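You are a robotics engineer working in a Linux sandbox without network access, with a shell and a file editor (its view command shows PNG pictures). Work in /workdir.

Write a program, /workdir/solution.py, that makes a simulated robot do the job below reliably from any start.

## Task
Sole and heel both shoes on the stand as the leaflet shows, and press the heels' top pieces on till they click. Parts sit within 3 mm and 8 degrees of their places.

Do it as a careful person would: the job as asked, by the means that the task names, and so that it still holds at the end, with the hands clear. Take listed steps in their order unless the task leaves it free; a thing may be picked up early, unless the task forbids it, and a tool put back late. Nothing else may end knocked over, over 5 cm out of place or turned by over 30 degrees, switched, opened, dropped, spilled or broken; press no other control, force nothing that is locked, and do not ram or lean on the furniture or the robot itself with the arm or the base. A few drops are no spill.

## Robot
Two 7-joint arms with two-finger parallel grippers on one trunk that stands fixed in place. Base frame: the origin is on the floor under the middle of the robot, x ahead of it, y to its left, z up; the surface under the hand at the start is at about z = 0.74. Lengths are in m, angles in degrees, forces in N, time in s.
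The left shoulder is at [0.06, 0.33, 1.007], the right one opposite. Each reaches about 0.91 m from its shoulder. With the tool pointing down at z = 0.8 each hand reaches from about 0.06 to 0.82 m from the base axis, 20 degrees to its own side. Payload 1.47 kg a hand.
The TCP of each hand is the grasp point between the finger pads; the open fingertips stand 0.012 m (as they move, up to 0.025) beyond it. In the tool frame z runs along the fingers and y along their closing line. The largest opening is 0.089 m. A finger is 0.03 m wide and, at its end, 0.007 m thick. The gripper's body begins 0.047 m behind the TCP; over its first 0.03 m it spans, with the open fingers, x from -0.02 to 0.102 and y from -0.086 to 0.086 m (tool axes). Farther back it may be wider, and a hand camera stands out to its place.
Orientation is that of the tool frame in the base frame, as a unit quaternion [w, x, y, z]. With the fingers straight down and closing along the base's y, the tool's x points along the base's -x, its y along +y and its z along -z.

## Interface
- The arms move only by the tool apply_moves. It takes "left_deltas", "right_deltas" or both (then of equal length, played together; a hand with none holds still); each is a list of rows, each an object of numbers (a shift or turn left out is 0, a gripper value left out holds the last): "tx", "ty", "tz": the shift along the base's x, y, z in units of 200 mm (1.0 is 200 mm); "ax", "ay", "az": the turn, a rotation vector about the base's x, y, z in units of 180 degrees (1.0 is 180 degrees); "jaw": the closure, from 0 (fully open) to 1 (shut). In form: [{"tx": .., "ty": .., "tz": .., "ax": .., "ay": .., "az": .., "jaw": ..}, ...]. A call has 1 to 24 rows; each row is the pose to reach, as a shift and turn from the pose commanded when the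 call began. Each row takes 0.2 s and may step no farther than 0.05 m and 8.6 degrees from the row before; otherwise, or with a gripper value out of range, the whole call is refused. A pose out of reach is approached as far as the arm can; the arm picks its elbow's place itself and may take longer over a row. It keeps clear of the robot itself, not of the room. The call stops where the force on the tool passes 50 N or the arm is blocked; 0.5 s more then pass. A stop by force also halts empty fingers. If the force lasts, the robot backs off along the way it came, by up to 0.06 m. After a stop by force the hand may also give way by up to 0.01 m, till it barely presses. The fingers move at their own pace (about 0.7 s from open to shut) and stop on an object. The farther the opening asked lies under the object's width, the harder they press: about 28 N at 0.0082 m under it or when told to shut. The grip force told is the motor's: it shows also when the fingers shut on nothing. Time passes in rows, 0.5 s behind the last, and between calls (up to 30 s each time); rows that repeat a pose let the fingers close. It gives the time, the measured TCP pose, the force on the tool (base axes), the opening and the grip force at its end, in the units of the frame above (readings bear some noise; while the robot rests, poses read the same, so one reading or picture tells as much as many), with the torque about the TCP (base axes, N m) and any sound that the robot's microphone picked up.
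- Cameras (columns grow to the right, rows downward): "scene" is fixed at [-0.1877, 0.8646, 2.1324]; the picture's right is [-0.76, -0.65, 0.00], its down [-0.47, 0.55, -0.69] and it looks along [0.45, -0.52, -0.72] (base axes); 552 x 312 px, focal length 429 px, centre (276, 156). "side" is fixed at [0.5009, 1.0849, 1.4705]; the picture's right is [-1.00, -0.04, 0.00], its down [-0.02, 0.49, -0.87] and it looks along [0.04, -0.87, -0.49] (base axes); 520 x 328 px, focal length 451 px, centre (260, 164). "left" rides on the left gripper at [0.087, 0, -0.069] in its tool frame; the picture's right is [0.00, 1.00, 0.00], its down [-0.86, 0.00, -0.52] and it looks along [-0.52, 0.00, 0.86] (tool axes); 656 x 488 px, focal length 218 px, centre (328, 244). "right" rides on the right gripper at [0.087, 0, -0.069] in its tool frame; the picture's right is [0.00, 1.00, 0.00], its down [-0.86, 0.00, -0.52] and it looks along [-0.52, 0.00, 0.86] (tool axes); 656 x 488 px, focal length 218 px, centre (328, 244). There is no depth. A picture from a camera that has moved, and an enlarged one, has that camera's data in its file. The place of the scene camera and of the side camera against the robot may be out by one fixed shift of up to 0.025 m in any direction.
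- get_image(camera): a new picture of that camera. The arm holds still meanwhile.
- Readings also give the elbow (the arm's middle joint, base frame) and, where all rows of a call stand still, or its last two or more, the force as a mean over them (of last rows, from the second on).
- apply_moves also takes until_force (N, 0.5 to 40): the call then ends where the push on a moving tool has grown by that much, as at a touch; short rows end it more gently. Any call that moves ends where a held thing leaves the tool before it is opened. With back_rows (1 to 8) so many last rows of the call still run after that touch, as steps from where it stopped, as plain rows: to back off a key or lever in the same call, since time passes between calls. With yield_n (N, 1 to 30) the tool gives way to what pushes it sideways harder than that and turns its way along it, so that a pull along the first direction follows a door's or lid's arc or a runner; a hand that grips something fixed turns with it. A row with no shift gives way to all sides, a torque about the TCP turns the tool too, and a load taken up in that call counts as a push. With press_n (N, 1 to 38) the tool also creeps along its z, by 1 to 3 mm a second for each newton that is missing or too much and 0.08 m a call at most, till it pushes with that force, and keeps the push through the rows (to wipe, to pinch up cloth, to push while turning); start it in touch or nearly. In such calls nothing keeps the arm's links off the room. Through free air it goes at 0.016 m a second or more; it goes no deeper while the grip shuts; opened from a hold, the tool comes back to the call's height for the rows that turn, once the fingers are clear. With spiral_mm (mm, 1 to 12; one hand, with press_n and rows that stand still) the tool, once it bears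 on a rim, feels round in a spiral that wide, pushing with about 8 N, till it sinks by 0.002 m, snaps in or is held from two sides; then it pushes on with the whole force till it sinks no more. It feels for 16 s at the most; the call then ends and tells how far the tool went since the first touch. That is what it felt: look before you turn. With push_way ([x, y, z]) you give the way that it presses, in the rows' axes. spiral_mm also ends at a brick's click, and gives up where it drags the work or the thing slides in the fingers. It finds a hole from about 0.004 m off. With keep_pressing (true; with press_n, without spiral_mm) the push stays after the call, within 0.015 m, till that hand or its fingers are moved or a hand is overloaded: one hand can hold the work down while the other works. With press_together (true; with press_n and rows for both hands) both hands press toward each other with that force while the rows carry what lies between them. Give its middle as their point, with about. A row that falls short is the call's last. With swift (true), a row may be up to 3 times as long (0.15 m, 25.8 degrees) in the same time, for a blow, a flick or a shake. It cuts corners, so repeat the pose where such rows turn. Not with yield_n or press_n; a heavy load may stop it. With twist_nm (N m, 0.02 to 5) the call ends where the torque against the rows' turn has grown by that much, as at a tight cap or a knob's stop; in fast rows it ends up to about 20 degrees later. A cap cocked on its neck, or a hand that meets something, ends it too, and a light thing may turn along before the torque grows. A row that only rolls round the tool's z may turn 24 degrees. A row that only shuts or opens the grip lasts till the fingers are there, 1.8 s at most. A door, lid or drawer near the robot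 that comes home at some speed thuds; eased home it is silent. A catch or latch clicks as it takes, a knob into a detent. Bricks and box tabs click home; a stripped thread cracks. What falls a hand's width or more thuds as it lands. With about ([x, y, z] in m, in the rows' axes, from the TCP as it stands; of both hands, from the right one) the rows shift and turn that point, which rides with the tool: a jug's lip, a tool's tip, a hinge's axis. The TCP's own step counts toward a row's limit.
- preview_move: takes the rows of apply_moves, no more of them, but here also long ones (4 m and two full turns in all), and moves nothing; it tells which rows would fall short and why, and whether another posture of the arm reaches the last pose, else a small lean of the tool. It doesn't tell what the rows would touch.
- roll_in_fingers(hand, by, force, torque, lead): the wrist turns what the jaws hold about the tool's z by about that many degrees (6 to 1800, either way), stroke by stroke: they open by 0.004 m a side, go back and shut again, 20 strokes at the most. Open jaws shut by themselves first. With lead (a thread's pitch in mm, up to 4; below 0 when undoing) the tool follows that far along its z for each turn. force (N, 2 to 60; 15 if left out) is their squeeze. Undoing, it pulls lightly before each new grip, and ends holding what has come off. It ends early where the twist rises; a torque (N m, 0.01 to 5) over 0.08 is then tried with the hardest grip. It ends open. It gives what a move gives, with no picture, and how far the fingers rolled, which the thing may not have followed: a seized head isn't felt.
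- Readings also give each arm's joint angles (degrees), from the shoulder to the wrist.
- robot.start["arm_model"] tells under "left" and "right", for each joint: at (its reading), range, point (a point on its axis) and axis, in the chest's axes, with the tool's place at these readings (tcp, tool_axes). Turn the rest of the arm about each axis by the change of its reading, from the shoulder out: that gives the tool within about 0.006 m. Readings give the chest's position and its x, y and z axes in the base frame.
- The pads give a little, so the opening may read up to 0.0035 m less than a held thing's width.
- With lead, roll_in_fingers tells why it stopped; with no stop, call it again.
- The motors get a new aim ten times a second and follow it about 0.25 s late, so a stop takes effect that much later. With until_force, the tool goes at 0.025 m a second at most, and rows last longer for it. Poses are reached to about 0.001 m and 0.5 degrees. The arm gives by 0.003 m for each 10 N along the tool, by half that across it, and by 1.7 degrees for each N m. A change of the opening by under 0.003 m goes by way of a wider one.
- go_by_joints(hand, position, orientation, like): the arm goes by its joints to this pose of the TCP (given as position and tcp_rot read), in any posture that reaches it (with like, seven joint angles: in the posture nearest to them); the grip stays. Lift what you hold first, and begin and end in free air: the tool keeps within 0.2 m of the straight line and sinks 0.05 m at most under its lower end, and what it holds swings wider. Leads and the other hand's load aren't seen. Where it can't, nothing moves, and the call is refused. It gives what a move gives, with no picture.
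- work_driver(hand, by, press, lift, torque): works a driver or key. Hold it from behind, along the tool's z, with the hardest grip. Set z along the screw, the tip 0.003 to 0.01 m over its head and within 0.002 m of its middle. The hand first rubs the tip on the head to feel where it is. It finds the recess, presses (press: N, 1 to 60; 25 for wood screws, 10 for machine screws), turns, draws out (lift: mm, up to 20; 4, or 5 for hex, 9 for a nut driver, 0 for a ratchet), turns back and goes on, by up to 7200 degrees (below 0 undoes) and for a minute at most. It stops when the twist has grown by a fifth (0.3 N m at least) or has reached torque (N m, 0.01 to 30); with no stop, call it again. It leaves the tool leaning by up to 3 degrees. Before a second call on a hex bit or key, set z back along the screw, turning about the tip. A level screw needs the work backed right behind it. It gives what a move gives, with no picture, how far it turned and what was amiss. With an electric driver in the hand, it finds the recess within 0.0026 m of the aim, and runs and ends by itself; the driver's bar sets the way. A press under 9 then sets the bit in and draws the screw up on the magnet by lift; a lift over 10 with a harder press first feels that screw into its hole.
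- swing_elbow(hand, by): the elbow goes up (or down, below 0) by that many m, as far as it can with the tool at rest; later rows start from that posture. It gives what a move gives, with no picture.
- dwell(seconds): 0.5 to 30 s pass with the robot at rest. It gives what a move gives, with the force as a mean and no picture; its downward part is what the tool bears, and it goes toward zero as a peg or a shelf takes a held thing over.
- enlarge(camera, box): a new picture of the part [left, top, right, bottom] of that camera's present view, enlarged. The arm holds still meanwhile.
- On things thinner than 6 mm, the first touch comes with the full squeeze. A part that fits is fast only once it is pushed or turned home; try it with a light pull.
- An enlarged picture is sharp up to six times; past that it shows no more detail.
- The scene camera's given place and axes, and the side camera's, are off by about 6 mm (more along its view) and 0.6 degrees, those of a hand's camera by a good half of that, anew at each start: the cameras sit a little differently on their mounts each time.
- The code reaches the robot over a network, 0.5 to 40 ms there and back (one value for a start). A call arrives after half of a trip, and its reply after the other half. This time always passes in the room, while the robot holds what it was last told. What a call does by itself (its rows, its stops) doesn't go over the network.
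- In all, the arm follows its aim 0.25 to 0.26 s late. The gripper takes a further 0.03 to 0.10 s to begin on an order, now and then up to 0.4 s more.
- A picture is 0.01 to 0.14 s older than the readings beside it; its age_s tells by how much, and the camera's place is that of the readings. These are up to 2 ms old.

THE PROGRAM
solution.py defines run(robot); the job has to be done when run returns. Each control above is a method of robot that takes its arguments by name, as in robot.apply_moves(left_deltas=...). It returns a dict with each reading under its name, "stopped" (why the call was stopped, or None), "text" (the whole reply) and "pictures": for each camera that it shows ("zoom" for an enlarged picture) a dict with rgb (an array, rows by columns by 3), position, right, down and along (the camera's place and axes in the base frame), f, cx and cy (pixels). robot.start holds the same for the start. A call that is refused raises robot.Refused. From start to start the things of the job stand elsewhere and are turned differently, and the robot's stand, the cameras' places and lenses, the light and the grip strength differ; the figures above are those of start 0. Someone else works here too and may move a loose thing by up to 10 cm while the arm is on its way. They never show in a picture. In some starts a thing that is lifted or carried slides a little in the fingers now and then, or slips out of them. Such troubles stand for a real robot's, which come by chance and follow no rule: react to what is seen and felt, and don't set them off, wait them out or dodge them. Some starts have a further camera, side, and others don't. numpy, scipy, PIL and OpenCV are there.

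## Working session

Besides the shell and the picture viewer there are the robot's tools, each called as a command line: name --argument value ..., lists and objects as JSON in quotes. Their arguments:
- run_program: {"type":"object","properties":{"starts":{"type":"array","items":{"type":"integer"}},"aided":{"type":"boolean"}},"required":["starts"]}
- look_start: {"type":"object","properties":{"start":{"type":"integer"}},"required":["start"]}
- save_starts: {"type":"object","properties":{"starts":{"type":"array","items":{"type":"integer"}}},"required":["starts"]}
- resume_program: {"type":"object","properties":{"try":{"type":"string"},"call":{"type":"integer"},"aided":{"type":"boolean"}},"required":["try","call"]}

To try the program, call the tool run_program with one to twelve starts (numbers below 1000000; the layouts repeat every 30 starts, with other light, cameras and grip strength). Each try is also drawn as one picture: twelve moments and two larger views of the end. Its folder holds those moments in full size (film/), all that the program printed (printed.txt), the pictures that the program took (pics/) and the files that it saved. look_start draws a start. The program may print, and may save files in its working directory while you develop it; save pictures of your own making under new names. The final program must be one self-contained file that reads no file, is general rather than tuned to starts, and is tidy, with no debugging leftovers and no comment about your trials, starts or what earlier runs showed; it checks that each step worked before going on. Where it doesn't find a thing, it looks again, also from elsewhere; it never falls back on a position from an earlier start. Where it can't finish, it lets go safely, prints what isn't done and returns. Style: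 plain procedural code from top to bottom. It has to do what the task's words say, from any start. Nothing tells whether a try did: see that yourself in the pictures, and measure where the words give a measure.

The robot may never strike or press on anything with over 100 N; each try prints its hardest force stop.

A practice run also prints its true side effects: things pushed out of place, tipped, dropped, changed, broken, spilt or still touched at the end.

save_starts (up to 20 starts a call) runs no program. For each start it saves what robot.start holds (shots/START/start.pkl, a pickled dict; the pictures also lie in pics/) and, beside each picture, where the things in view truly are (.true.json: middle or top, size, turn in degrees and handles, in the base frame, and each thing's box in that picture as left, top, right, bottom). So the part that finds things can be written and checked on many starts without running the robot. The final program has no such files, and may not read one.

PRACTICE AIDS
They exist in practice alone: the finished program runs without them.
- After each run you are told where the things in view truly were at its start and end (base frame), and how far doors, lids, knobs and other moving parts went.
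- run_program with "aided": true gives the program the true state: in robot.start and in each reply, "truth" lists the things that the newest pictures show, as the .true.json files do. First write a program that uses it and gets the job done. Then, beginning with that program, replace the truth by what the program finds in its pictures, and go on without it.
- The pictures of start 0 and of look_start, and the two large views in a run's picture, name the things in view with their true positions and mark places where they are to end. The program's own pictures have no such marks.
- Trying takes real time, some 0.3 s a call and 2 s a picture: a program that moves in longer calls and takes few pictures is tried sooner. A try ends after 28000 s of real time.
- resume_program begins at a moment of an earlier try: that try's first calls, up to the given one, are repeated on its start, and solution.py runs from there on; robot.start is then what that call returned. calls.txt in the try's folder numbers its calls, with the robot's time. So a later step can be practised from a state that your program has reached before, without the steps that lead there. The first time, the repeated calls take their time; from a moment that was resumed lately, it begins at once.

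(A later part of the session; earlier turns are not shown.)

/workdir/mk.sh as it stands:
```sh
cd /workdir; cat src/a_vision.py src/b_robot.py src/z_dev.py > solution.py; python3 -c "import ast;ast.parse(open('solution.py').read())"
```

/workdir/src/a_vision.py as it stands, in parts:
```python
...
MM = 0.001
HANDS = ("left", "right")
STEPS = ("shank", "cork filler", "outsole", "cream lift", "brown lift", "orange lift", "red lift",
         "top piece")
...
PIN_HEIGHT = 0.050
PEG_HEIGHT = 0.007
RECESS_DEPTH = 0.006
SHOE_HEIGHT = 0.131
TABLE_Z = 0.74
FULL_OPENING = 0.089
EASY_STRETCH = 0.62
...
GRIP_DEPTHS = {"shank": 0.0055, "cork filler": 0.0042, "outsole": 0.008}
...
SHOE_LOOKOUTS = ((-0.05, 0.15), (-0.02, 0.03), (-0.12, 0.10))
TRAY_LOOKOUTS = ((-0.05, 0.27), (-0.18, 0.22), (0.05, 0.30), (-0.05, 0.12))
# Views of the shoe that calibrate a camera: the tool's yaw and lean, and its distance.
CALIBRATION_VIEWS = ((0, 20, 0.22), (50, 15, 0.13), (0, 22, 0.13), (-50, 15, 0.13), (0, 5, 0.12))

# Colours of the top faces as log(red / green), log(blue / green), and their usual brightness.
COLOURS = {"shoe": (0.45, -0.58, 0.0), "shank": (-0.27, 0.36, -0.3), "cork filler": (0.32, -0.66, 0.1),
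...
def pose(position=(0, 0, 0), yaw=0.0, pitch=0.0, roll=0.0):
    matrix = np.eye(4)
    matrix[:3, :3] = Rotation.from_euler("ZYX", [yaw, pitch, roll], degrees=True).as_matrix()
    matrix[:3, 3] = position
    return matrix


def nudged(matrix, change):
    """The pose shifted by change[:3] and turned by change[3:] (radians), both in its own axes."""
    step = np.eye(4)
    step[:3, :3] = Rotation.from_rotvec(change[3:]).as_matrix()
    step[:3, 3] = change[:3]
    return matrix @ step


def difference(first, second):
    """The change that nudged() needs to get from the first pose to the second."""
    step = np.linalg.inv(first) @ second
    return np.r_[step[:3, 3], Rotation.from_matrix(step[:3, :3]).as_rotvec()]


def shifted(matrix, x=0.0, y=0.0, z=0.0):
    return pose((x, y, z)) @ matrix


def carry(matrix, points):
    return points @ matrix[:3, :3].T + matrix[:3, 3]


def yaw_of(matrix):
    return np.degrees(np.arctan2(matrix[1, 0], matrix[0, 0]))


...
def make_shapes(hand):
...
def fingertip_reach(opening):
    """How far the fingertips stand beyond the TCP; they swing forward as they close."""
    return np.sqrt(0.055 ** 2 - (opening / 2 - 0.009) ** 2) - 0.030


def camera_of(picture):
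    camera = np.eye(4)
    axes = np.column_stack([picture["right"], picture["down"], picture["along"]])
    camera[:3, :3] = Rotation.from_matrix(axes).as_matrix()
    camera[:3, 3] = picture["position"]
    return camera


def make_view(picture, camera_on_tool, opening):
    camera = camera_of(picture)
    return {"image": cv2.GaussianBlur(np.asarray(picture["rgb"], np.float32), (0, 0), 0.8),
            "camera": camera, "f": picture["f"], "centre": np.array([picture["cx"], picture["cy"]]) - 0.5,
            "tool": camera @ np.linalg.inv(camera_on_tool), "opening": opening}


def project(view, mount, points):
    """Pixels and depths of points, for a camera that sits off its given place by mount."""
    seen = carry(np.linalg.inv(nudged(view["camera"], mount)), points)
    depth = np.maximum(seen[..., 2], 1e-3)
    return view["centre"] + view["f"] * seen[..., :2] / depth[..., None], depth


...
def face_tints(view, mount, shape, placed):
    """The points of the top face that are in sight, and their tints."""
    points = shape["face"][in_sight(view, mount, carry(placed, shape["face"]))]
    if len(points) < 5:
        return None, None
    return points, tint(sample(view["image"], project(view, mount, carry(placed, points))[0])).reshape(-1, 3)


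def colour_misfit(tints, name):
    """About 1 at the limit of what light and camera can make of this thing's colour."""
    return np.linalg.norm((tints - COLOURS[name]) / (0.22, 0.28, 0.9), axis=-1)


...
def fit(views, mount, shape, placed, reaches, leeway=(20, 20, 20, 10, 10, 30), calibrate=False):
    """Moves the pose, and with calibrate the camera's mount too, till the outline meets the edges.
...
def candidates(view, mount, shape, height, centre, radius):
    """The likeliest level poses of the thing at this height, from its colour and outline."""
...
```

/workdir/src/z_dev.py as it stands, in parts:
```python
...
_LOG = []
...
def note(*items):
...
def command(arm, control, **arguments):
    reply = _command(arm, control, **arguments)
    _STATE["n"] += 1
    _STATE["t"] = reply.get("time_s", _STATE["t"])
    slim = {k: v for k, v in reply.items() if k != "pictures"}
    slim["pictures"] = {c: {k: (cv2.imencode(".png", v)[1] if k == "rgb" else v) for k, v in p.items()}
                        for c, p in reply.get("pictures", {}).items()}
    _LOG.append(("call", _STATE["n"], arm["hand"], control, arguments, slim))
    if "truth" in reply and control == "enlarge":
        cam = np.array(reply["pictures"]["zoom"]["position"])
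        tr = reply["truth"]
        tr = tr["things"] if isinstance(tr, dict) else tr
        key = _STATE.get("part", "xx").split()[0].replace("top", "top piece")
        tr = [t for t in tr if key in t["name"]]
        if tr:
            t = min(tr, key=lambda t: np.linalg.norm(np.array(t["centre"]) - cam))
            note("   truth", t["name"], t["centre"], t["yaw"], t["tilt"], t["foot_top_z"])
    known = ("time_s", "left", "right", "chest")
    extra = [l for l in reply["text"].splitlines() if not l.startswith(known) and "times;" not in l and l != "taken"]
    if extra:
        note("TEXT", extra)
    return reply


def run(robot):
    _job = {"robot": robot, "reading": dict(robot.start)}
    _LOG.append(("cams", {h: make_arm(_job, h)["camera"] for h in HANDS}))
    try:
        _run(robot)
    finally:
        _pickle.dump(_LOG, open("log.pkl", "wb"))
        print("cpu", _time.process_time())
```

View /workdir/v/a.png

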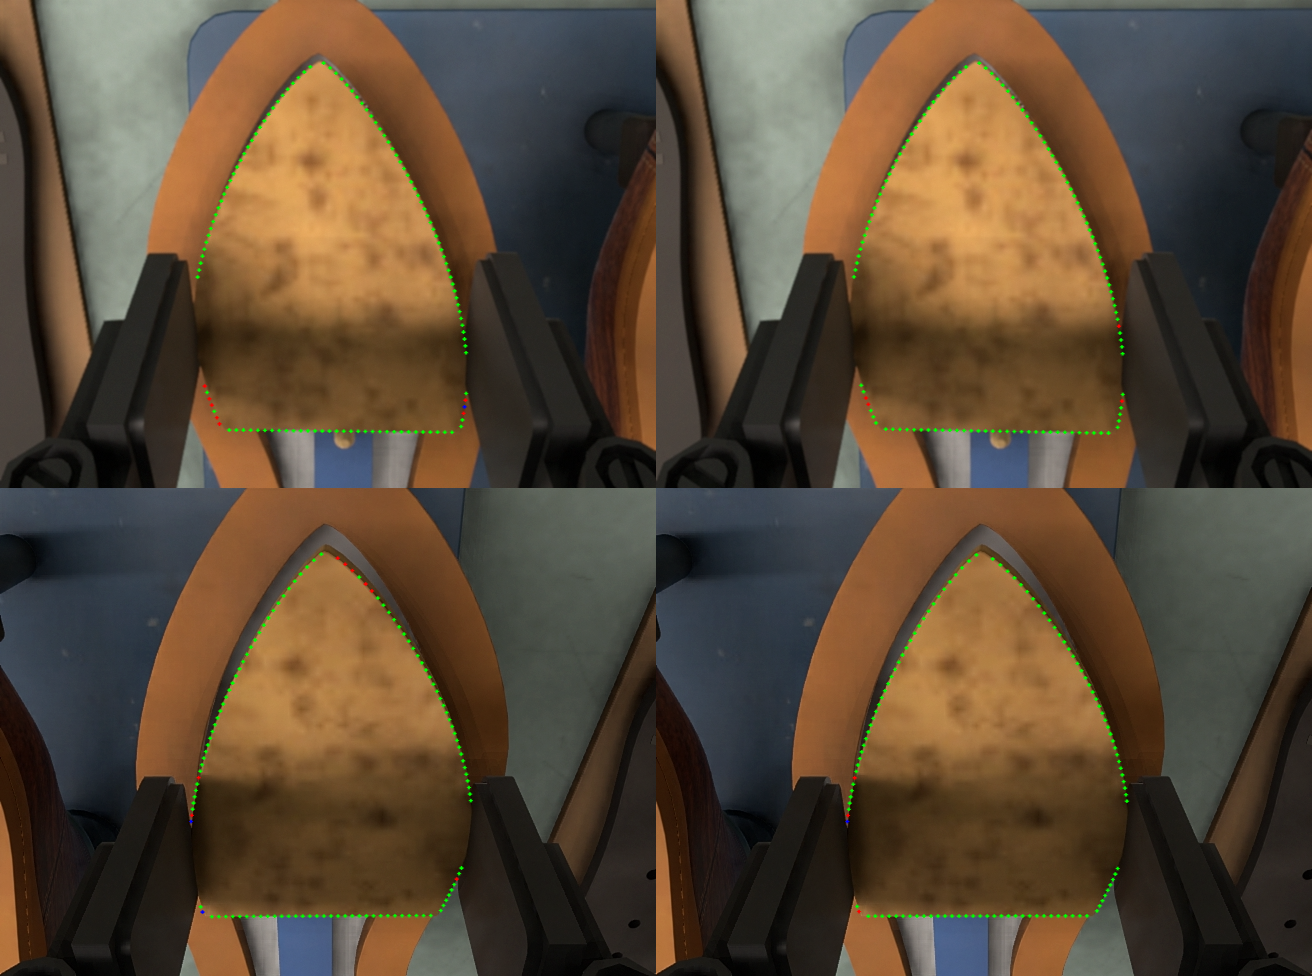

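```bash
cd /workdir && cp src/b_robot.py old_b1.py && cat > src/b_robot.py <<'E'


# ---------------------------------------------------------------- moving

def command(arm, control, **arguments):
    reply = getattr(arm["robot"], control)(**arguments)
    arm["reading"].update(reply)
    return reply


def play(arm, rows, **options):
    return command(arm, "apply_moves", **{arm["hand"] + "_deltas": rows}, **options)


def read(arm, name):
    return arm["reading"][arm["hand"] + "_" + name]


def tool_of(arm):
    w, x, y, z = read(arm, "tcp_rot")
    tool = pose(read(arm, "position"))
    tool[:3, :3] = Rotation.from_quat([x, y, z, w]).as_matrix()
    return tool


def pointing(position, yaw=0.0, lean=0.0):
    """The tool pointing down with its camera ahead; lean swings the fingertips forward."""
    return pose(position, yaw, -lean, 180)


def stretch(arm, tool):
    """The distance from the shoulder to the wrist at this pose of the tool."""
    wrist = tool[:3, 3] - 0.247 * tool[:3, 2] - arm["shoulder"]
    along = wrist @ tool[:3, 2]
    return np.hypot(along, np.sqrt(wrist @ wrist - along ** 2) - 0.076)


def within_reach(arm, tool):
    while stretch(arm, tool) > EASY_STRETCH:
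        way = arm["shoulder"][:2] - tool[:2, 3]
        tool = shifted(tool, *(0.004 * way / np.linalg.norm(way)))
    return tool


def jaw_for(opening):
    return float(np.clip(1 - opening / FULL_OPENING, 0, 1))


def row_for(shift, turn=(0, 0, 0)):
    return dict(zip(("tx", "ty", "tz", "ax", "ay", "az"), np.r_[np.divide(shift, 0.2), np.divide(turn, 180)].tolist()))


def move(arm, goal, opening=None, speed=0.15, rest=1, force=None):
    """One straight move, then rest rows of standing still; with force it ends at a touch.

    Rows count from the commanded pose, which arm["aim"] follows. Gives why it was stopped, or None.
    """
    start = arm["aim"]
    shift = goal[:3, 3] - start[:3, 3]
    turn = Rotation.from_matrix(goal[:3, :3] @ start[:3, :3].T).as_rotvec(degrees=True)
    if np.linalg.norm(turn) > 110 or np.linalg.norm(shift) > 0.6:
        middle = nudged(start, difference(start, goal) / 2)
        return move(arm, middle, opening, speed, 0) or move(arm, goal, opening, speed, rest)
    count = int(min(max(np.linalg.norm(shift) / (0.2 * speed), np.linalg.norm(turn) / 5.5) + 2, 21))
    shares = np.arange(1, count + 1) / count
    shares = np.r_[shares if force else shares ** 2 * (3 - 2 * shares), np.ones(rest)]
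    rows = [row_for(share * shift, share * turn) for share in shares]
    if opening is not None:
        rows[0]["jaw"] = jaw_for(opening)
    stopped = play(arm, rows, **({"until_force": force} if force else {}))["stopped"]
    if stopped:
        left = np.clip((goal - tool_of(arm))[:3, 3] @ shift / (shift @ shift + 1e-12), 0, 1)
        goal = nudged(goal, left * difference(goal, start))
    error = difference(goal, tool_of(arm))
    strayed = np.linalg.norm(error[:3]) > 0.004 or np.linalg.norm(error[3:]) > np.radians(2)
    arm["aim"] = nudged(goal, error * (1 if strayed or (stopped and not force) else 0.3))
    return stopped


def rise(arm, height, opening=None):
    return move(arm, shifted(arm["aim"], z=height), opening, speed=0.05)


def settle(arm, goal, tolerance):
    """Comes down on the goal anew till the tool is this near it along x, y and z (mm)."""
    for attempt in range(5):
        if attempt:
            move(arm, shifted(goal, z=0.004), speed=0.05, rest=0)
        stopped = move(arm, goal, speed=0.012, force=5)
        error = (tool_of(arm) - goal)[:3, 3] / MM
        note("  settle", error, bool(stopped), read(arm, "contact_force"))
        if (np.abs(error) < tolerance).all() or (stopped and attempt > 1):
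            break
    return np.linalg.norm(error) < 3


def set_fingers(arm, opening):
    play(arm, [{"jaw": jaw_for(opening)}] * 2)


def travel(arm, goal, opening=None):
    """Goes to the goal by way of a height at which the hand and its load clear the heel pins."""
    start = arm["aim"]
    if np.abs(difference(start, goal)).max() < 0.005:
        return None
    height = arm["shoe"][2, 3] + PIN_HEIGHT + 0.06
    stops = [goal]
    if np.linalg.norm(goal[:2, 3] - start[:2, 3]) > 0.04:
        stops = [within_reach(arm, shifted(end, z=height - end[2, 3])) for end in (start, goal)
                 if end[2, 3] < height - 0.005] + stops
    for stop in stops:
        stopped = move(arm, stop, opening, rest=3 if stop is goal else 0)
        if stopped:
            return stopped
        opening = None
    return None


def turn_camera_ahead(arm):
    """Rolls the hand so that its camera is on the far side, where the wrist joint has most room."""
    sense = np.sign(arm["robot"].start["arm_model"][arm["hand"]]["axis"][6][2])
    turn = min(-yaw_of(tool_of(arm)) + np.array([-360, 0, 360]),
               key=lambda angle: abs(read(arm, "joint angles")[6] + sense * angle))
    count = int(abs(turn) / 18) + 1
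    play(arm, [row_for((0, 0, 0), (0, 0, turn * (i + 1) / count)) for i in range(count)])
    arm["aim"] = tool_of(arm)


def tuck_elbow(arm):
    """Brings the elbow back over the shoulder if it has swung out toward the wall."""
    if arm["side"] * (read(arm, "elbow")[1] - arm["shoulder"][1]) > 0.03:
        try:
            command(arm, "swing_elbow", hand=arm["hand"], by=0.3)
        except arm["robot"].Refused:
            pass


def stand_off(arm, spot=TRAY_LOOKOUTS[0]):
    """Goes to look over the table from a spot given from the shoe: ahead, and to the hand's own side."""
    position = arm["shoe"][:3, 3] + (spot[0], spot[1] * arm["side"], 0.18)
    travel(arm, within_reach(arm, pointing(position, lean=20)), FULL_OPENING)
    tuck_elbow(arm)


def fingertips_on(arm, spot, opening=0.0):
    """The tool's pose with its fingertips on a spot, leaning no more than its reach asks."""
    for lean in range(0, 36, 5):
        offset = np.array([0.015 if lean else 0, 0, -fingertip_reach(opening), 0, 0, 0])
        tool = nudged(spot @ pointing((0, 0, 0), lean=lean), offset)
        if stretch(arm, shifted(tool, z=0.05)) < EASY_STRETCH:
            break
    return tool


def touch(arm, tool, opening=0.0):
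    """Lowers the fingertips gently till they meet something within a few mm of this pose."""
    return (not travel(arm, shifted(tool, z=0.035), opening) and not move(arm, shifted(tool, z=0.007), speed=0.05)
            and bool(move(arm, shifted(tool, z=-0.007), speed=0.005, force=3)))


# ---------------------------------------------------------------- looking

def look(arm, points=None, margin=0.0):
    """A picture from the hand's camera, enlarged round the given points if there are any."""
    hand, whole = arm["hand"], arm["robot"].start["pictures"][arm["hand"]]
    if points is None:
        picture = command(arm, "get_image", camera=hand)["pictures"][hand]
    else:
        size = np.array(whole["rgb"].shape[1::-1])
        view = {"camera": tool_of(arm) @ arm["camera"], "f": whole["f"], "centre": (whole["cx"], whole["cy"])}
        pixels, depth = project(view, arm["mount"], points)
        border = (margin * whole["f"] / depth)[:, None]
        low, high = (pixels - border).min(0).clip(0, size), (pixels + border).max(0).clip(0, size)
        half = size * np.clip(((high - low) / size).max(), 0.2, 0.95) / 2
        middle = np.clip((low + high) / 2, half, size - half)
        box = np.round(np.r_[middle - half, middle + half]).astype(int).tolist()
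        picture = command(arm, "enlarge", camera=hand, box=box)["pictures"]["zoom"]
    return make_view(picture, arm["camera"], read(arm, "grip_width"))


def look_at(arm, shape, placed, margin):
    return look(arm, carry(placed, shape["rim"]), margin)


def is_coloured_as(arm, view, shape, placed):
    _, tints = face_tints(view, arm["mount"], shape, placed)
    return tints is not None and colour_misfit(np.median(tints, axis=0), shape["name"]) < 1.1


def search(arm, view, shape, heights, centre, radius):
    """The pose of the thing as this picture shows it, or None."""
    for height in heights:
        found = []
        for guess, _ in candidates(view, arm["mount"], shape, height, centre, radius):
            placed, _, (share,) = fit([view], arm["mount"], shape, guess, (6, 4, 3, 2, 1, 1),
                                      leeway=(20, 20, 6, 2, 2, 20))
            if share > 0.6 and is_coloured_as(arm, view, shape, placed):
                found.append((share, placed))
        if found:
            return max(found, key=lambda item: item[0])[1]
    return None


def best_fit(arm, view, shape, starts, leeway):
    fits = [fit([view], arm["mount"], shape, start, (5, 4, 3, 2, 1.5, 1, 0.7), leeway) for start in starts]
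    placed, _, (share,) = max(fits, key=lambda result: result[2])
    return placed, share


def measure(arm, shape, guess, margin):
    """The exact pose of a part that lies near the guess, or None if the picture doesn't bear it out."""
    view = look_at(arm, shape, guess, margin)
    level = pose(guess[:3, 3], yaw_of(guess))
    placed, share = best_fit(arm, view, shape, [level], (20, 20, 10, 0.05, 0.05, 30))
    if share < 0.9:
        starts = [guess] + [level @ pose(pitch=a, roll=b) for a, b in ((15, 0), (-15, 0), (0, 15), (0, -15))]
        tilted, tilted_share = best_fit(arm, view, shape, starts, (20, 20, 20, 15, 15, 30))
        if tilted_share > share + 0.1:
            placed, share = tilted, tilted_share
    note("measure", placed, share)
    return placed if share > 0.6 and is_coloured_as(arm, view, shape, placed) else None


def find_shoe(arm):
    """Finds this hand's shoe, and the camera's true place on the hand from several views of it."""
    shoe = arm["shapes"]["shoe"]
    for spot in SHOE_LOOKOUTS:
        stand_off(arm, spot)
        placed = search(arm, look(arm), shoe, arm["shoe"][2, 3] + np.array([0, 0.02, -0.02]), arm["shoe"][:2, 3], 0.25)
        if placed is None:
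            continue
        placed, views = pose(placed[:3, 3], yaw_of(placed)), []
        for x, height, yaw, lean in CALIBRATION_VIEWS:
            move(arm, within_reach(arm, placed @ pointing((x, 0, height), yaw, lean)), rest=3)
            views.append(look_at(arm, shoe, placed, 0.015))
            tuck_elbow(arm)
        placed, mount, shares = fit(views, arm["mount"], shoe, placed, (8, 8, 5, 3, 2, 1),
                                    (20, 20, 20, 0.03, 0.03, 30), calibrate=True)
        note("first", placed, np.round(mount[:3] / MM, 2), np.round(np.degrees(mount[3:]), 2), np.round(shares, 2))
        # Pictures leave the height least sure, so it is felt on the floor of the recess.
        tool = fingertips_on(arm, placed @ pose((0.13, 0, -RECESS_DEPTH)))
        if sorted(shares)[1] > 0.55 and touch(arm, tool):
            placed = shifted(placed, z=(tool_of(arm) - tool)[2, 3])
            arm["shoe"], arm["mount"], shares = fit(views, mount, shoe, placed, (2, 1, 1, 0.7),
                                                    (20, 20, 0.01, 0.03, 0.03, 30), calibrate=True)
            note("shoe", arm["shoe"], np.round(arm["mount"][:3] / MM, 2), np.round(np.degrees(arm["mount"][3:]), 2), np.round(shares, 2))
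            return True
    return False


def find_part(arm, shape, near=None):
    """Looks for a part: from where the hand is, then over the table from several places."""
    heights = arm["shoe"][2, 3] - SHOE_HEIGHT + shape["thickness"] + np.array([0.012, 0.0])
    if near is not None:
        placed = search(arm, look(arm), shape, heights, near[:2, 3], 0.13)
        if placed is not None:
            return placed
    for spot in TRAY_LOOKOUTS:
        stand_off(arm, spot)
        placed = search(arm, look(arm), shape, heights, arm["shoe"][:2, 3] + (0.03, 0.3 * arm["side"]), 0.3)
        if placed is not None:
            return placed
    return None


# ---------------------------------------------------------------- picking

def width_of(shape):
    return np.ptp(shape["rim"][np.abs(shape["rim"][:, 0]) < 0.015, 1])


def grip_on(shape, lean):
    """The tool's pose in the part's frame."""
    slant = np.sin(np.radians(lean))
    tips = pointing((0.025 * slant, 0, 0.015 * abs(slant) - GRIP_DEPTHS.get(shape["name"], 0.009)), lean=lean)
    return nudged(tips, np.array([0, 0, -fingertip_reach(width_of(shape)), 0, 0, 0]))


def lowest_fingertip(tool, opening):
    reach = fingertip_reach(opening)
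    return carry(tool, np.array([(x, y * opening, reach) for x in (-0.015, 0.015) for y in (-0.5, 0.5)]))[:, 2].min()


def choose_lean(arm, shape, placed):
    """Far parts are taken with the hand leaning back, for reach and to keep off the leaflet."""
    seat = arm["shoe"] @ shape["seat"]
    least = np.interp(np.linalg.norm(placed[:2, 3] - arm["shoulder"][:2]), (0.52, 0.62), (0, 18))
    leans = np.arange(least * np.cos(np.radians(yaw_of(placed))), 31, 2.0)
    needs = [max(stretch(arm, shifted(place @ grip_on(shape, lean), z=0.04)) for place in (placed, seat))
             for lean in leans]
    return leans[np.argmin(np.maximum(needs, EASY_STRETCH))]


def upright(arm, shape, placed):
    """The shank is the same from both ends: take the end that points the shoe's way."""
    if shape["name"] == "shank" and placed[:3, 0] @ arm["shoe"][:3, 0] < 0:
        return placed @ pose(yaw=180)
    return placed


def pick(arm, shape, placed):
    """Takes up the part that was seen at this pose. Gives its pose in the tool's frame, or None."""
    placed = upright(arm, shape, pose(placed[:3, 3], yaw_of(placed)))
    grip, width = grip_on(shape, choose_lean(arm, shape, placed)), width_of(shape)
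    if travel(arm, within_reach(arm, shifted(placed @ grip, z=0.08)), width + 0.012):
        return None
    placed = measure(arm, shape, placed, 0.015)
    if placed is None or move(arm, shifted(placed @ grip, z=0.03), rest=3):
        return None
    placed = measure(arm, shape, placed, 0.008)
    if placed is None or move(arm, shifted(placed @ grip, z=0.012), speed=0.05):
        return None
    arrived = settle(arm, placed @ grip, (2, 2, 0.6 if shape["name"] in STEPS[:2] else 1.2))
    if arrived:
        set_fingers(arm, 0)
    held = np.linalg.inv(tool_of(arm)) @ placed
    note("grip", width, read(arm, "grip_width"), read(arm, "finger_force"), read(arm, "contact_force"), read(arm, "joint angles"))
    if not arrived or abs(read(arm, "grip_width") - width) > 0.005:
        set_fingers(arm, width + 0.012)
        held = None
    rise(arm, 0.03)
    return held


def see_in_hand(arm, shape, held):
    """Measures how the part sits in the fingers. Gives None if it isn't seen there."""
    tool = tool_of(arm)
    view = look_at(arm, shape, tool @ held, 0.012)
    placed, share = best_fit(arm, view, shape, [tool @ held], (8, 5, 4, 3, 5, 8))
    change = difference(tool @ held, placed)
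    note("in hand", np.round(change[:3] / MM, 2), np.round(np.degrees(change[3:]), 2), share, read(arm, "grip_width"), placed)
    return np.linalg.inv(tool) @ placed if share > 0.6 else None


# ---------------------------------------------------------------- placing

def entry_heights(shape):
    """How far over its seat the part's underside meets the pins, the pegs or the welt."""
    underside = shape["seat"][2, 3] - shape["thickness"]
    tips = {"shank": [PEG_HEIGHT], "cork filler": [0.0], "outsole": [PIN_HEIGHT, PEG_HEIGHT]}
    return [tip - underside for tip in tips.get(shape["name"], [PIN_HEIGHT])]


def lower(arm, shape, goal):
    """Lowers the held part over its pins or into its recess. Tells whether it went in."""
    last = max(arm["shoe"][2, 3] + 0.0005 - lowest_fingertip(goal, width_of(shape)), -0.001)
    for entry in entry_heights(shape):
        move(arm, shifted(goal, z=entry + 0.004), speed=0.02, force=8)
        if shape["name"] == "cork filler":
            return settle(arm, shifted(goal, z=last), (0.9, 0.5, 0.7))
        for attempt in range(3):
            if attempt:
                move(arm, shifted(goal, z=entry + 0.004), speed=0.03)
            stopped = move(arm, shifted(goal, z=max(entry - 0.007, last)), speed=0.006, force=6)
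            note("  enter", bool(stopped), (tool_of(arm) - goal)[:3, 3] / MM, read(arm, "contact_force"))
            if not stopped or (tool_of(arm) - goal)[2, 3] < entry - 0.0025:
                break
        else:
            return False
    if entry - 0.007 > last:
        stopped = move(arm, shifted(goal, z=last), speed=0.015, force=10)
        note("  set", bool(stopped), (tool_of(arm) - goal)[:3, 3] / MM, read(arm, "contact_force"))
    return True


def place(arm, shape, held):
    seat = arm["shoe"] @ shape["seat"]
    for _ in range(3):
        stopped = travel(arm, shifted(seat @ np.linalg.inv(held), z=entry_heights(shape)[0] + 0.015))
        note("travel", stopped, read(arm, "joint angles"))
        held = see_in_hand(arm, shape, held)
        if held is None:
            return False
        if lower(arm, shape, seat @ np.linalg.inv(held)):
            set_fingers(arm, width_of(shape) + 0.012)
            return True
    return False


def inspect(arm, shape):
    """The pose of the part on the shoe, or None if it isn't seen there."""
    seat = arm["shoe"] @ shape["seat"]
    travel(arm, shifted(fingertips_on(arm, seat), z=max(0.04, PIN_HEIGHT + 0.015 - shape["seat"][2, 3])))
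    set_fingers(arm, FULL_OPENING)
    placed = measure(arm, shape, seat, 0.012)
    if placed is not None:
        change = difference(seat, placed)
        note("check", np.round(change[:3] / MM, 2), np.round(np.degrees(change[3:]), 2))
    return placed


def is_seated(arm, shape, placed):
    seat = arm["shoe"] @ shape["seat"]
    errors = carry(placed, shape["rim"]) - carry(seat, shape["rim"])
    return np.linalg.norm((placed - seat)[:2, 3]) < 0.0025 and np.abs(errors[:, 2]).max() < 0.002


def ease_in(arm, shape, placed):
    """Presses lightly on a part that hangs, and works it toward its seat in small circles."""
    seat = arm["shoe"] @ shape["seat"]
    opening = 0.0 if shape["name"] in STEPS[:3] else 0.02
    spot = pose(carry(placed, np.array([0.01 * (shape["name"] == "cork filler"), 0, 0])), yaw_of(seat))
    if touch(arm, fingertips_on(arm, spot, opening), opening):
        way = np.r_[(seat - placed)[:2, 3], 0]
        rows = [row_for(way * min(i / 4, 1) + 0.0015 * np.sin(np.pi * i / 20) * np.array([np.cos(i), np.sin(i), 0]))
                for i in range(1, 21)]
        play(arm, rows, press_n=5, push_way=[0, 0, -1])
        note("eased", (tool_of(arm) - fingertips_on(arm, spot, opening))[:3, 3] / MM, read(arm, "contact_force"))
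        arm["aim"] = tool_of(arm)
    rise(arm, 0.02)


def press(arm, shape):
    tool = fingertips_on(arm, arm["shoe"] @ shape["seat"])
    note("touch", touch(arm, shifted(tool, z=0.002)), (tool_of(arm) - tool)[:3, 3] / MM)
    for force in (10, 18, 26, 34):
        reply = play(arm, [{}] * 6, press_n=force, push_way=[0, 0, -1])
        note("press", force, (tool_of(arm) - tool)[:3, 3] / MM, read(arm, "contact_force"), sorted(reply))
    arm["aim"] = tool_of(arm)
    rise(arm, 0.03)


def make_arm(robot, hand, reading):
    start = robot.start
    arm = {"robot": robot, "reading": reading, "hand": hand, "side": 1 if hand == "left" else -1,
           "shapes": make_shapes(hand), "mount": np.zeros(6), "shoe": pose((0.57, 0, TABLE_Z + SHOE_HEIGHT)),
           "shoulder": np.add(start["chest position"], start["arm_model"][hand]["point"][0])}
    arm["aim"] = tool_of(arm)
    arm["camera"] = np.linalg.inv(arm["aim"]) @ camera_of(start["pictures"][hand])
    return arm


def run(robot):
    reading = dict(robot.start)
    arms = [make_arm(robot, hand, reading) for hand in HANDS]
    for arm in arms:
        turn_camera_ahead(arm)
    stand_off(arms[1])
    for arm in arms:
        if not find_shoe(arm):
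            return
        stand_off(arm)
    for name in STEPS:
        for arm in arms:
            shape = arm["shapes"][name]
            note("=====", arm["hand"], name)
            placed = None
            for _ in range(3):
                placed = find_part(arm, shape, placed)
                if placed is None:
                    return
                note("found", placed)
                held = pick(arm, shape, placed)
                if held is not None:
                    break
            if held is None or not place(arm, shape, held):
                return
            rise(arm, 0.02)
            placed = inspect(arm, shape)
            if name == "top piece":
                press(arm, shape)
                inspect(arm, shape)
            else:
                for _ in range(2):
                    if placed is not None and not is_seated(arm, shape, placed):
                        ease_in(arm, shape, placed)
                        placed = inspect(arm, shape)
            stand_off(arm)
E
python3 - <<'E'
s=open('/workdir/src/a_vision.py').read()
old=s[s.index("# Views of the shoe that"):s.index("# Colours of the top")]
s=s.replace(old,'''# Views of the shoe that calibrate a camera: the tool's x and height over the shoe, its yaw and lean.
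CALIBRATION_VIEWS = ((-0.04, 0.19, 0, 20), (0.0, 0.11, 50, 15), (-0.02, 0.10, 0, 3), (0.0, 0.11, -50, 15),
                     (0.05, 0.09, 0, 15), (0.125, 0.07, 0, 20))

''')
open('/workdir/src/a_vision.py','w').write(s)
s=open('/workdir/src/z_dev.py').read()
s=s.replace('''    _job = {"robot": robot, "reading": dict(robot.start)}
    _LOG.append(("cams", {h: make_arm(_job, h)["camera"] for h in HANDS}))''','''    _LOG.append(("cams", {h: make_arm(robot, h, dict(robot.start))["camera"] for h in HANDS}))''')
s=s.replace('''and "times;" not in l and l != "taken"]''','''and "times;" not in l and l != "taken" and "changed by as much" not in l and not l.startswith("stops so far")]''')
open('/workdir/src/z_dev.py','w').write(s)
E
sh mk.sh
```

```text
(no output)
```

run_program --starts '[6]' --aided true

```text
start 6: the program ran to its end; ended at 780 s after 485 calls; force stops 0; side effects: none; picture: runs/016_start6/film.png
truly, at the start (base frame, m): blue shank middle [0.708, -0.517, 0.757], turned -10.0 degrees; right-foot cork filler middle [0.598, -0.499, 0.757], turned -10.0 degrees; right-foot treaded outsole middle [0.635, -0.319, 0.758], turned -10.0 degrees; cream heel lift middle [0.662, -0.427, 0.758], turned -10.0 degrees; brown heel lift middle [0.501, -0.4, 0.758], turned -10.0 degrees; orange heel lift middle [0.745, -0.442, 0.758], turned -10.0 degrees; red heel lift middle [0.584, -0.414, 0.758], turned -10.0 degrees; blue shank middle [0.793, 0.328, 0.757], turned 5.0 degrees; left-foot cork filler middle [0.682, 0.318, 0.757], turned 5.0 degrees; left-foot treaded outsole middle [0.705, 0.136, 0.758], turned 5.0 degrees; cream heel lift middle [0.659, 0.234, 0.758], turned 5.0 degrees; brown heel lift middle [0.823, 0.249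, 0.758], turned 5.0 degrees; orange heel lift middle [0.579, 0.226, 0.758], turned 5.0 degrees; red heel lift middle [0.743, 0.242, 0.758], turned 5.0 degrees; black heel top piece middle [0.493, -0.48, 0.759], turned -10.0 degrees; black heel top piece middle [0.576, 0.308, 0.759], turned 5.0 degrees
truly, at the end (base frame, m): blue shank middle [0.662, -0.141, 0.868], turned 0.0 degrees; right-foot cork filler middle [0.742, -0.146, 0.868], turned 1.0 degrees; right-foot treaded outsole middle [0.675, -0.145, 0.875], turned 0.0 degrees; cream heel lift middle [0.586, -0.144, 0.884], turned 0.0 degrees; brown heel lift middle [0.587, -0.144, 0.893], turned 0.0 degrees; orange heel lift middle [0.588, -0.145, 0.902], turned 0.0 degrees; red heel lift middle [0.588, -0.145, 0.911], turned 0.0 degrees; blue shank middle [0.662, -0.029, 0.868], turned 0.0 degrees; left-foot cork filler middle [0.743, -0.025, 0.868], turned -1.0 degrees; left-foot treaded outsole middle [0.675, -0.025, 0.875], turned 0.0 degrees; cream heel lift middle [0.586, -0.024, 0.884], turned 0.0 degrees; brown heel lift middle [0.587, -0.025, 0.893], turned 0.0 degrees; orange heel lift middle [0.588, -0.024, 0.902], turned 0.0 degrees; red heel lift middle [0.589, -0.024, 0.911], turned 1.0 degrees; black heel top piece middle [0.59, -0.145, 0.921], turned 0.0 degrees; black heel top piece middle [0.59, -0.025, 0.921], turned 0.0 degrees
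0 [0.916, 0.925]
#474 759s measure [591.5 -144.8 925.4 | 0.2 -0.0 0.0] 1
#474 759s check [0.02, 0.06, 1.43] [-0.01, 0.0, 0.09]
#476 765s touch False [-0.52, -0.07, -6.05]
#477 766s press 10 [0.28, 0.33, -31.35] [-0.1, -0.1, -0.3] ['chest axes', 'chest position', 'left_contact_force', 'left_elbow', 'left_finger_force', 'left_grip_width', 'left_joint angles', 'left_mean force', 'left_moment', 'left_position', 'left_tcp_rot', 'pictures', "right joints allow a turn about the tool's z of", 'right_contact_force', 'right_elbow', 'right_finger_force', 'right_grip_width', 'right_joint angles', 'right_mean force', 'right_moment', 'right_position', 'right_tcp_rot', 'stopped', 'text', 'time_s', 'truth']
#478 768s press 18 [0.48, 0.13, -67.45] [-0.4, 0.1, 0.4] ['chest axes', 'chest position', 'left_contact_force', 'left_elbow', 'left_finger_force', 'left_grip_width', 'left_joint angles', 'left_mean force', 'left_moment', 'left_position', 'left_tcp_rot', 'pictures', "right joints allow a turn about the tool's z of", 'right_contact_force', 'right_elbow', 'right_finger_force', 'right_grip_width', 'right_joint angles', 'right_mean force', 'right_moment', 'right_position', 'right_tcp_rot', 'stopped', 'text', 'time_s', 'truth']
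#479 770s press 26 [1.08, 0.43, -69.75] [-14.4, -5.2, 27.1] ['chest axes', 'chest position', 'left_contact_force', 'left_elbow', 'left_finger_force', 'left_grip_width', 'left_joint angles', 'left_mean force', 'left_moment', 'left_position', 'left_tcp_rot', 'pictures', "right joints allow a turn about the tool's z of", 'right_contact_force', 'right_elbow', 'right_finger_force', 'right_grip_width', 'right_joint angles', 'right_mean force', 'right_moment', 'right_position', 'right_tcp_rot', 'stopped', 'text', 'time_s', 'truth']
#480 772s press 34 [1.38, 0.53, -69.85] [-15.4, -6.3, 33.8] ['chest axes', 'chest position', 'left_contact_force', 'left_elbow', 'left_finger_force', 'left_grip_width', 'left_joint angles', 'left_mean force', 'left_moment', 'left_position', 'left_tcp_rot', 'pictures', "right joints allow a turn about the tool's z of", 'right_contact_force', 'right_elbow', 'right_finger_force', 'right_grip_width', 'right_joint angles', 'right_mean force', 'right_moment', 'right_position', 'right_tcp_rot', 'stopped', 'text', 'time_s', 'truth']
#484 776s    truth black heel top piece [0.59, -0.145, 0.921] 0 0 [0.916, 0.925]
#484 776s measure [591.3 -144.8 925.0 | 0.2 -0.0 0.0] 1
#484 776s check [-0.25, 0.03, 0.99] [-0.01, 0.0, 0.12]
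cpu 49.075910458
```

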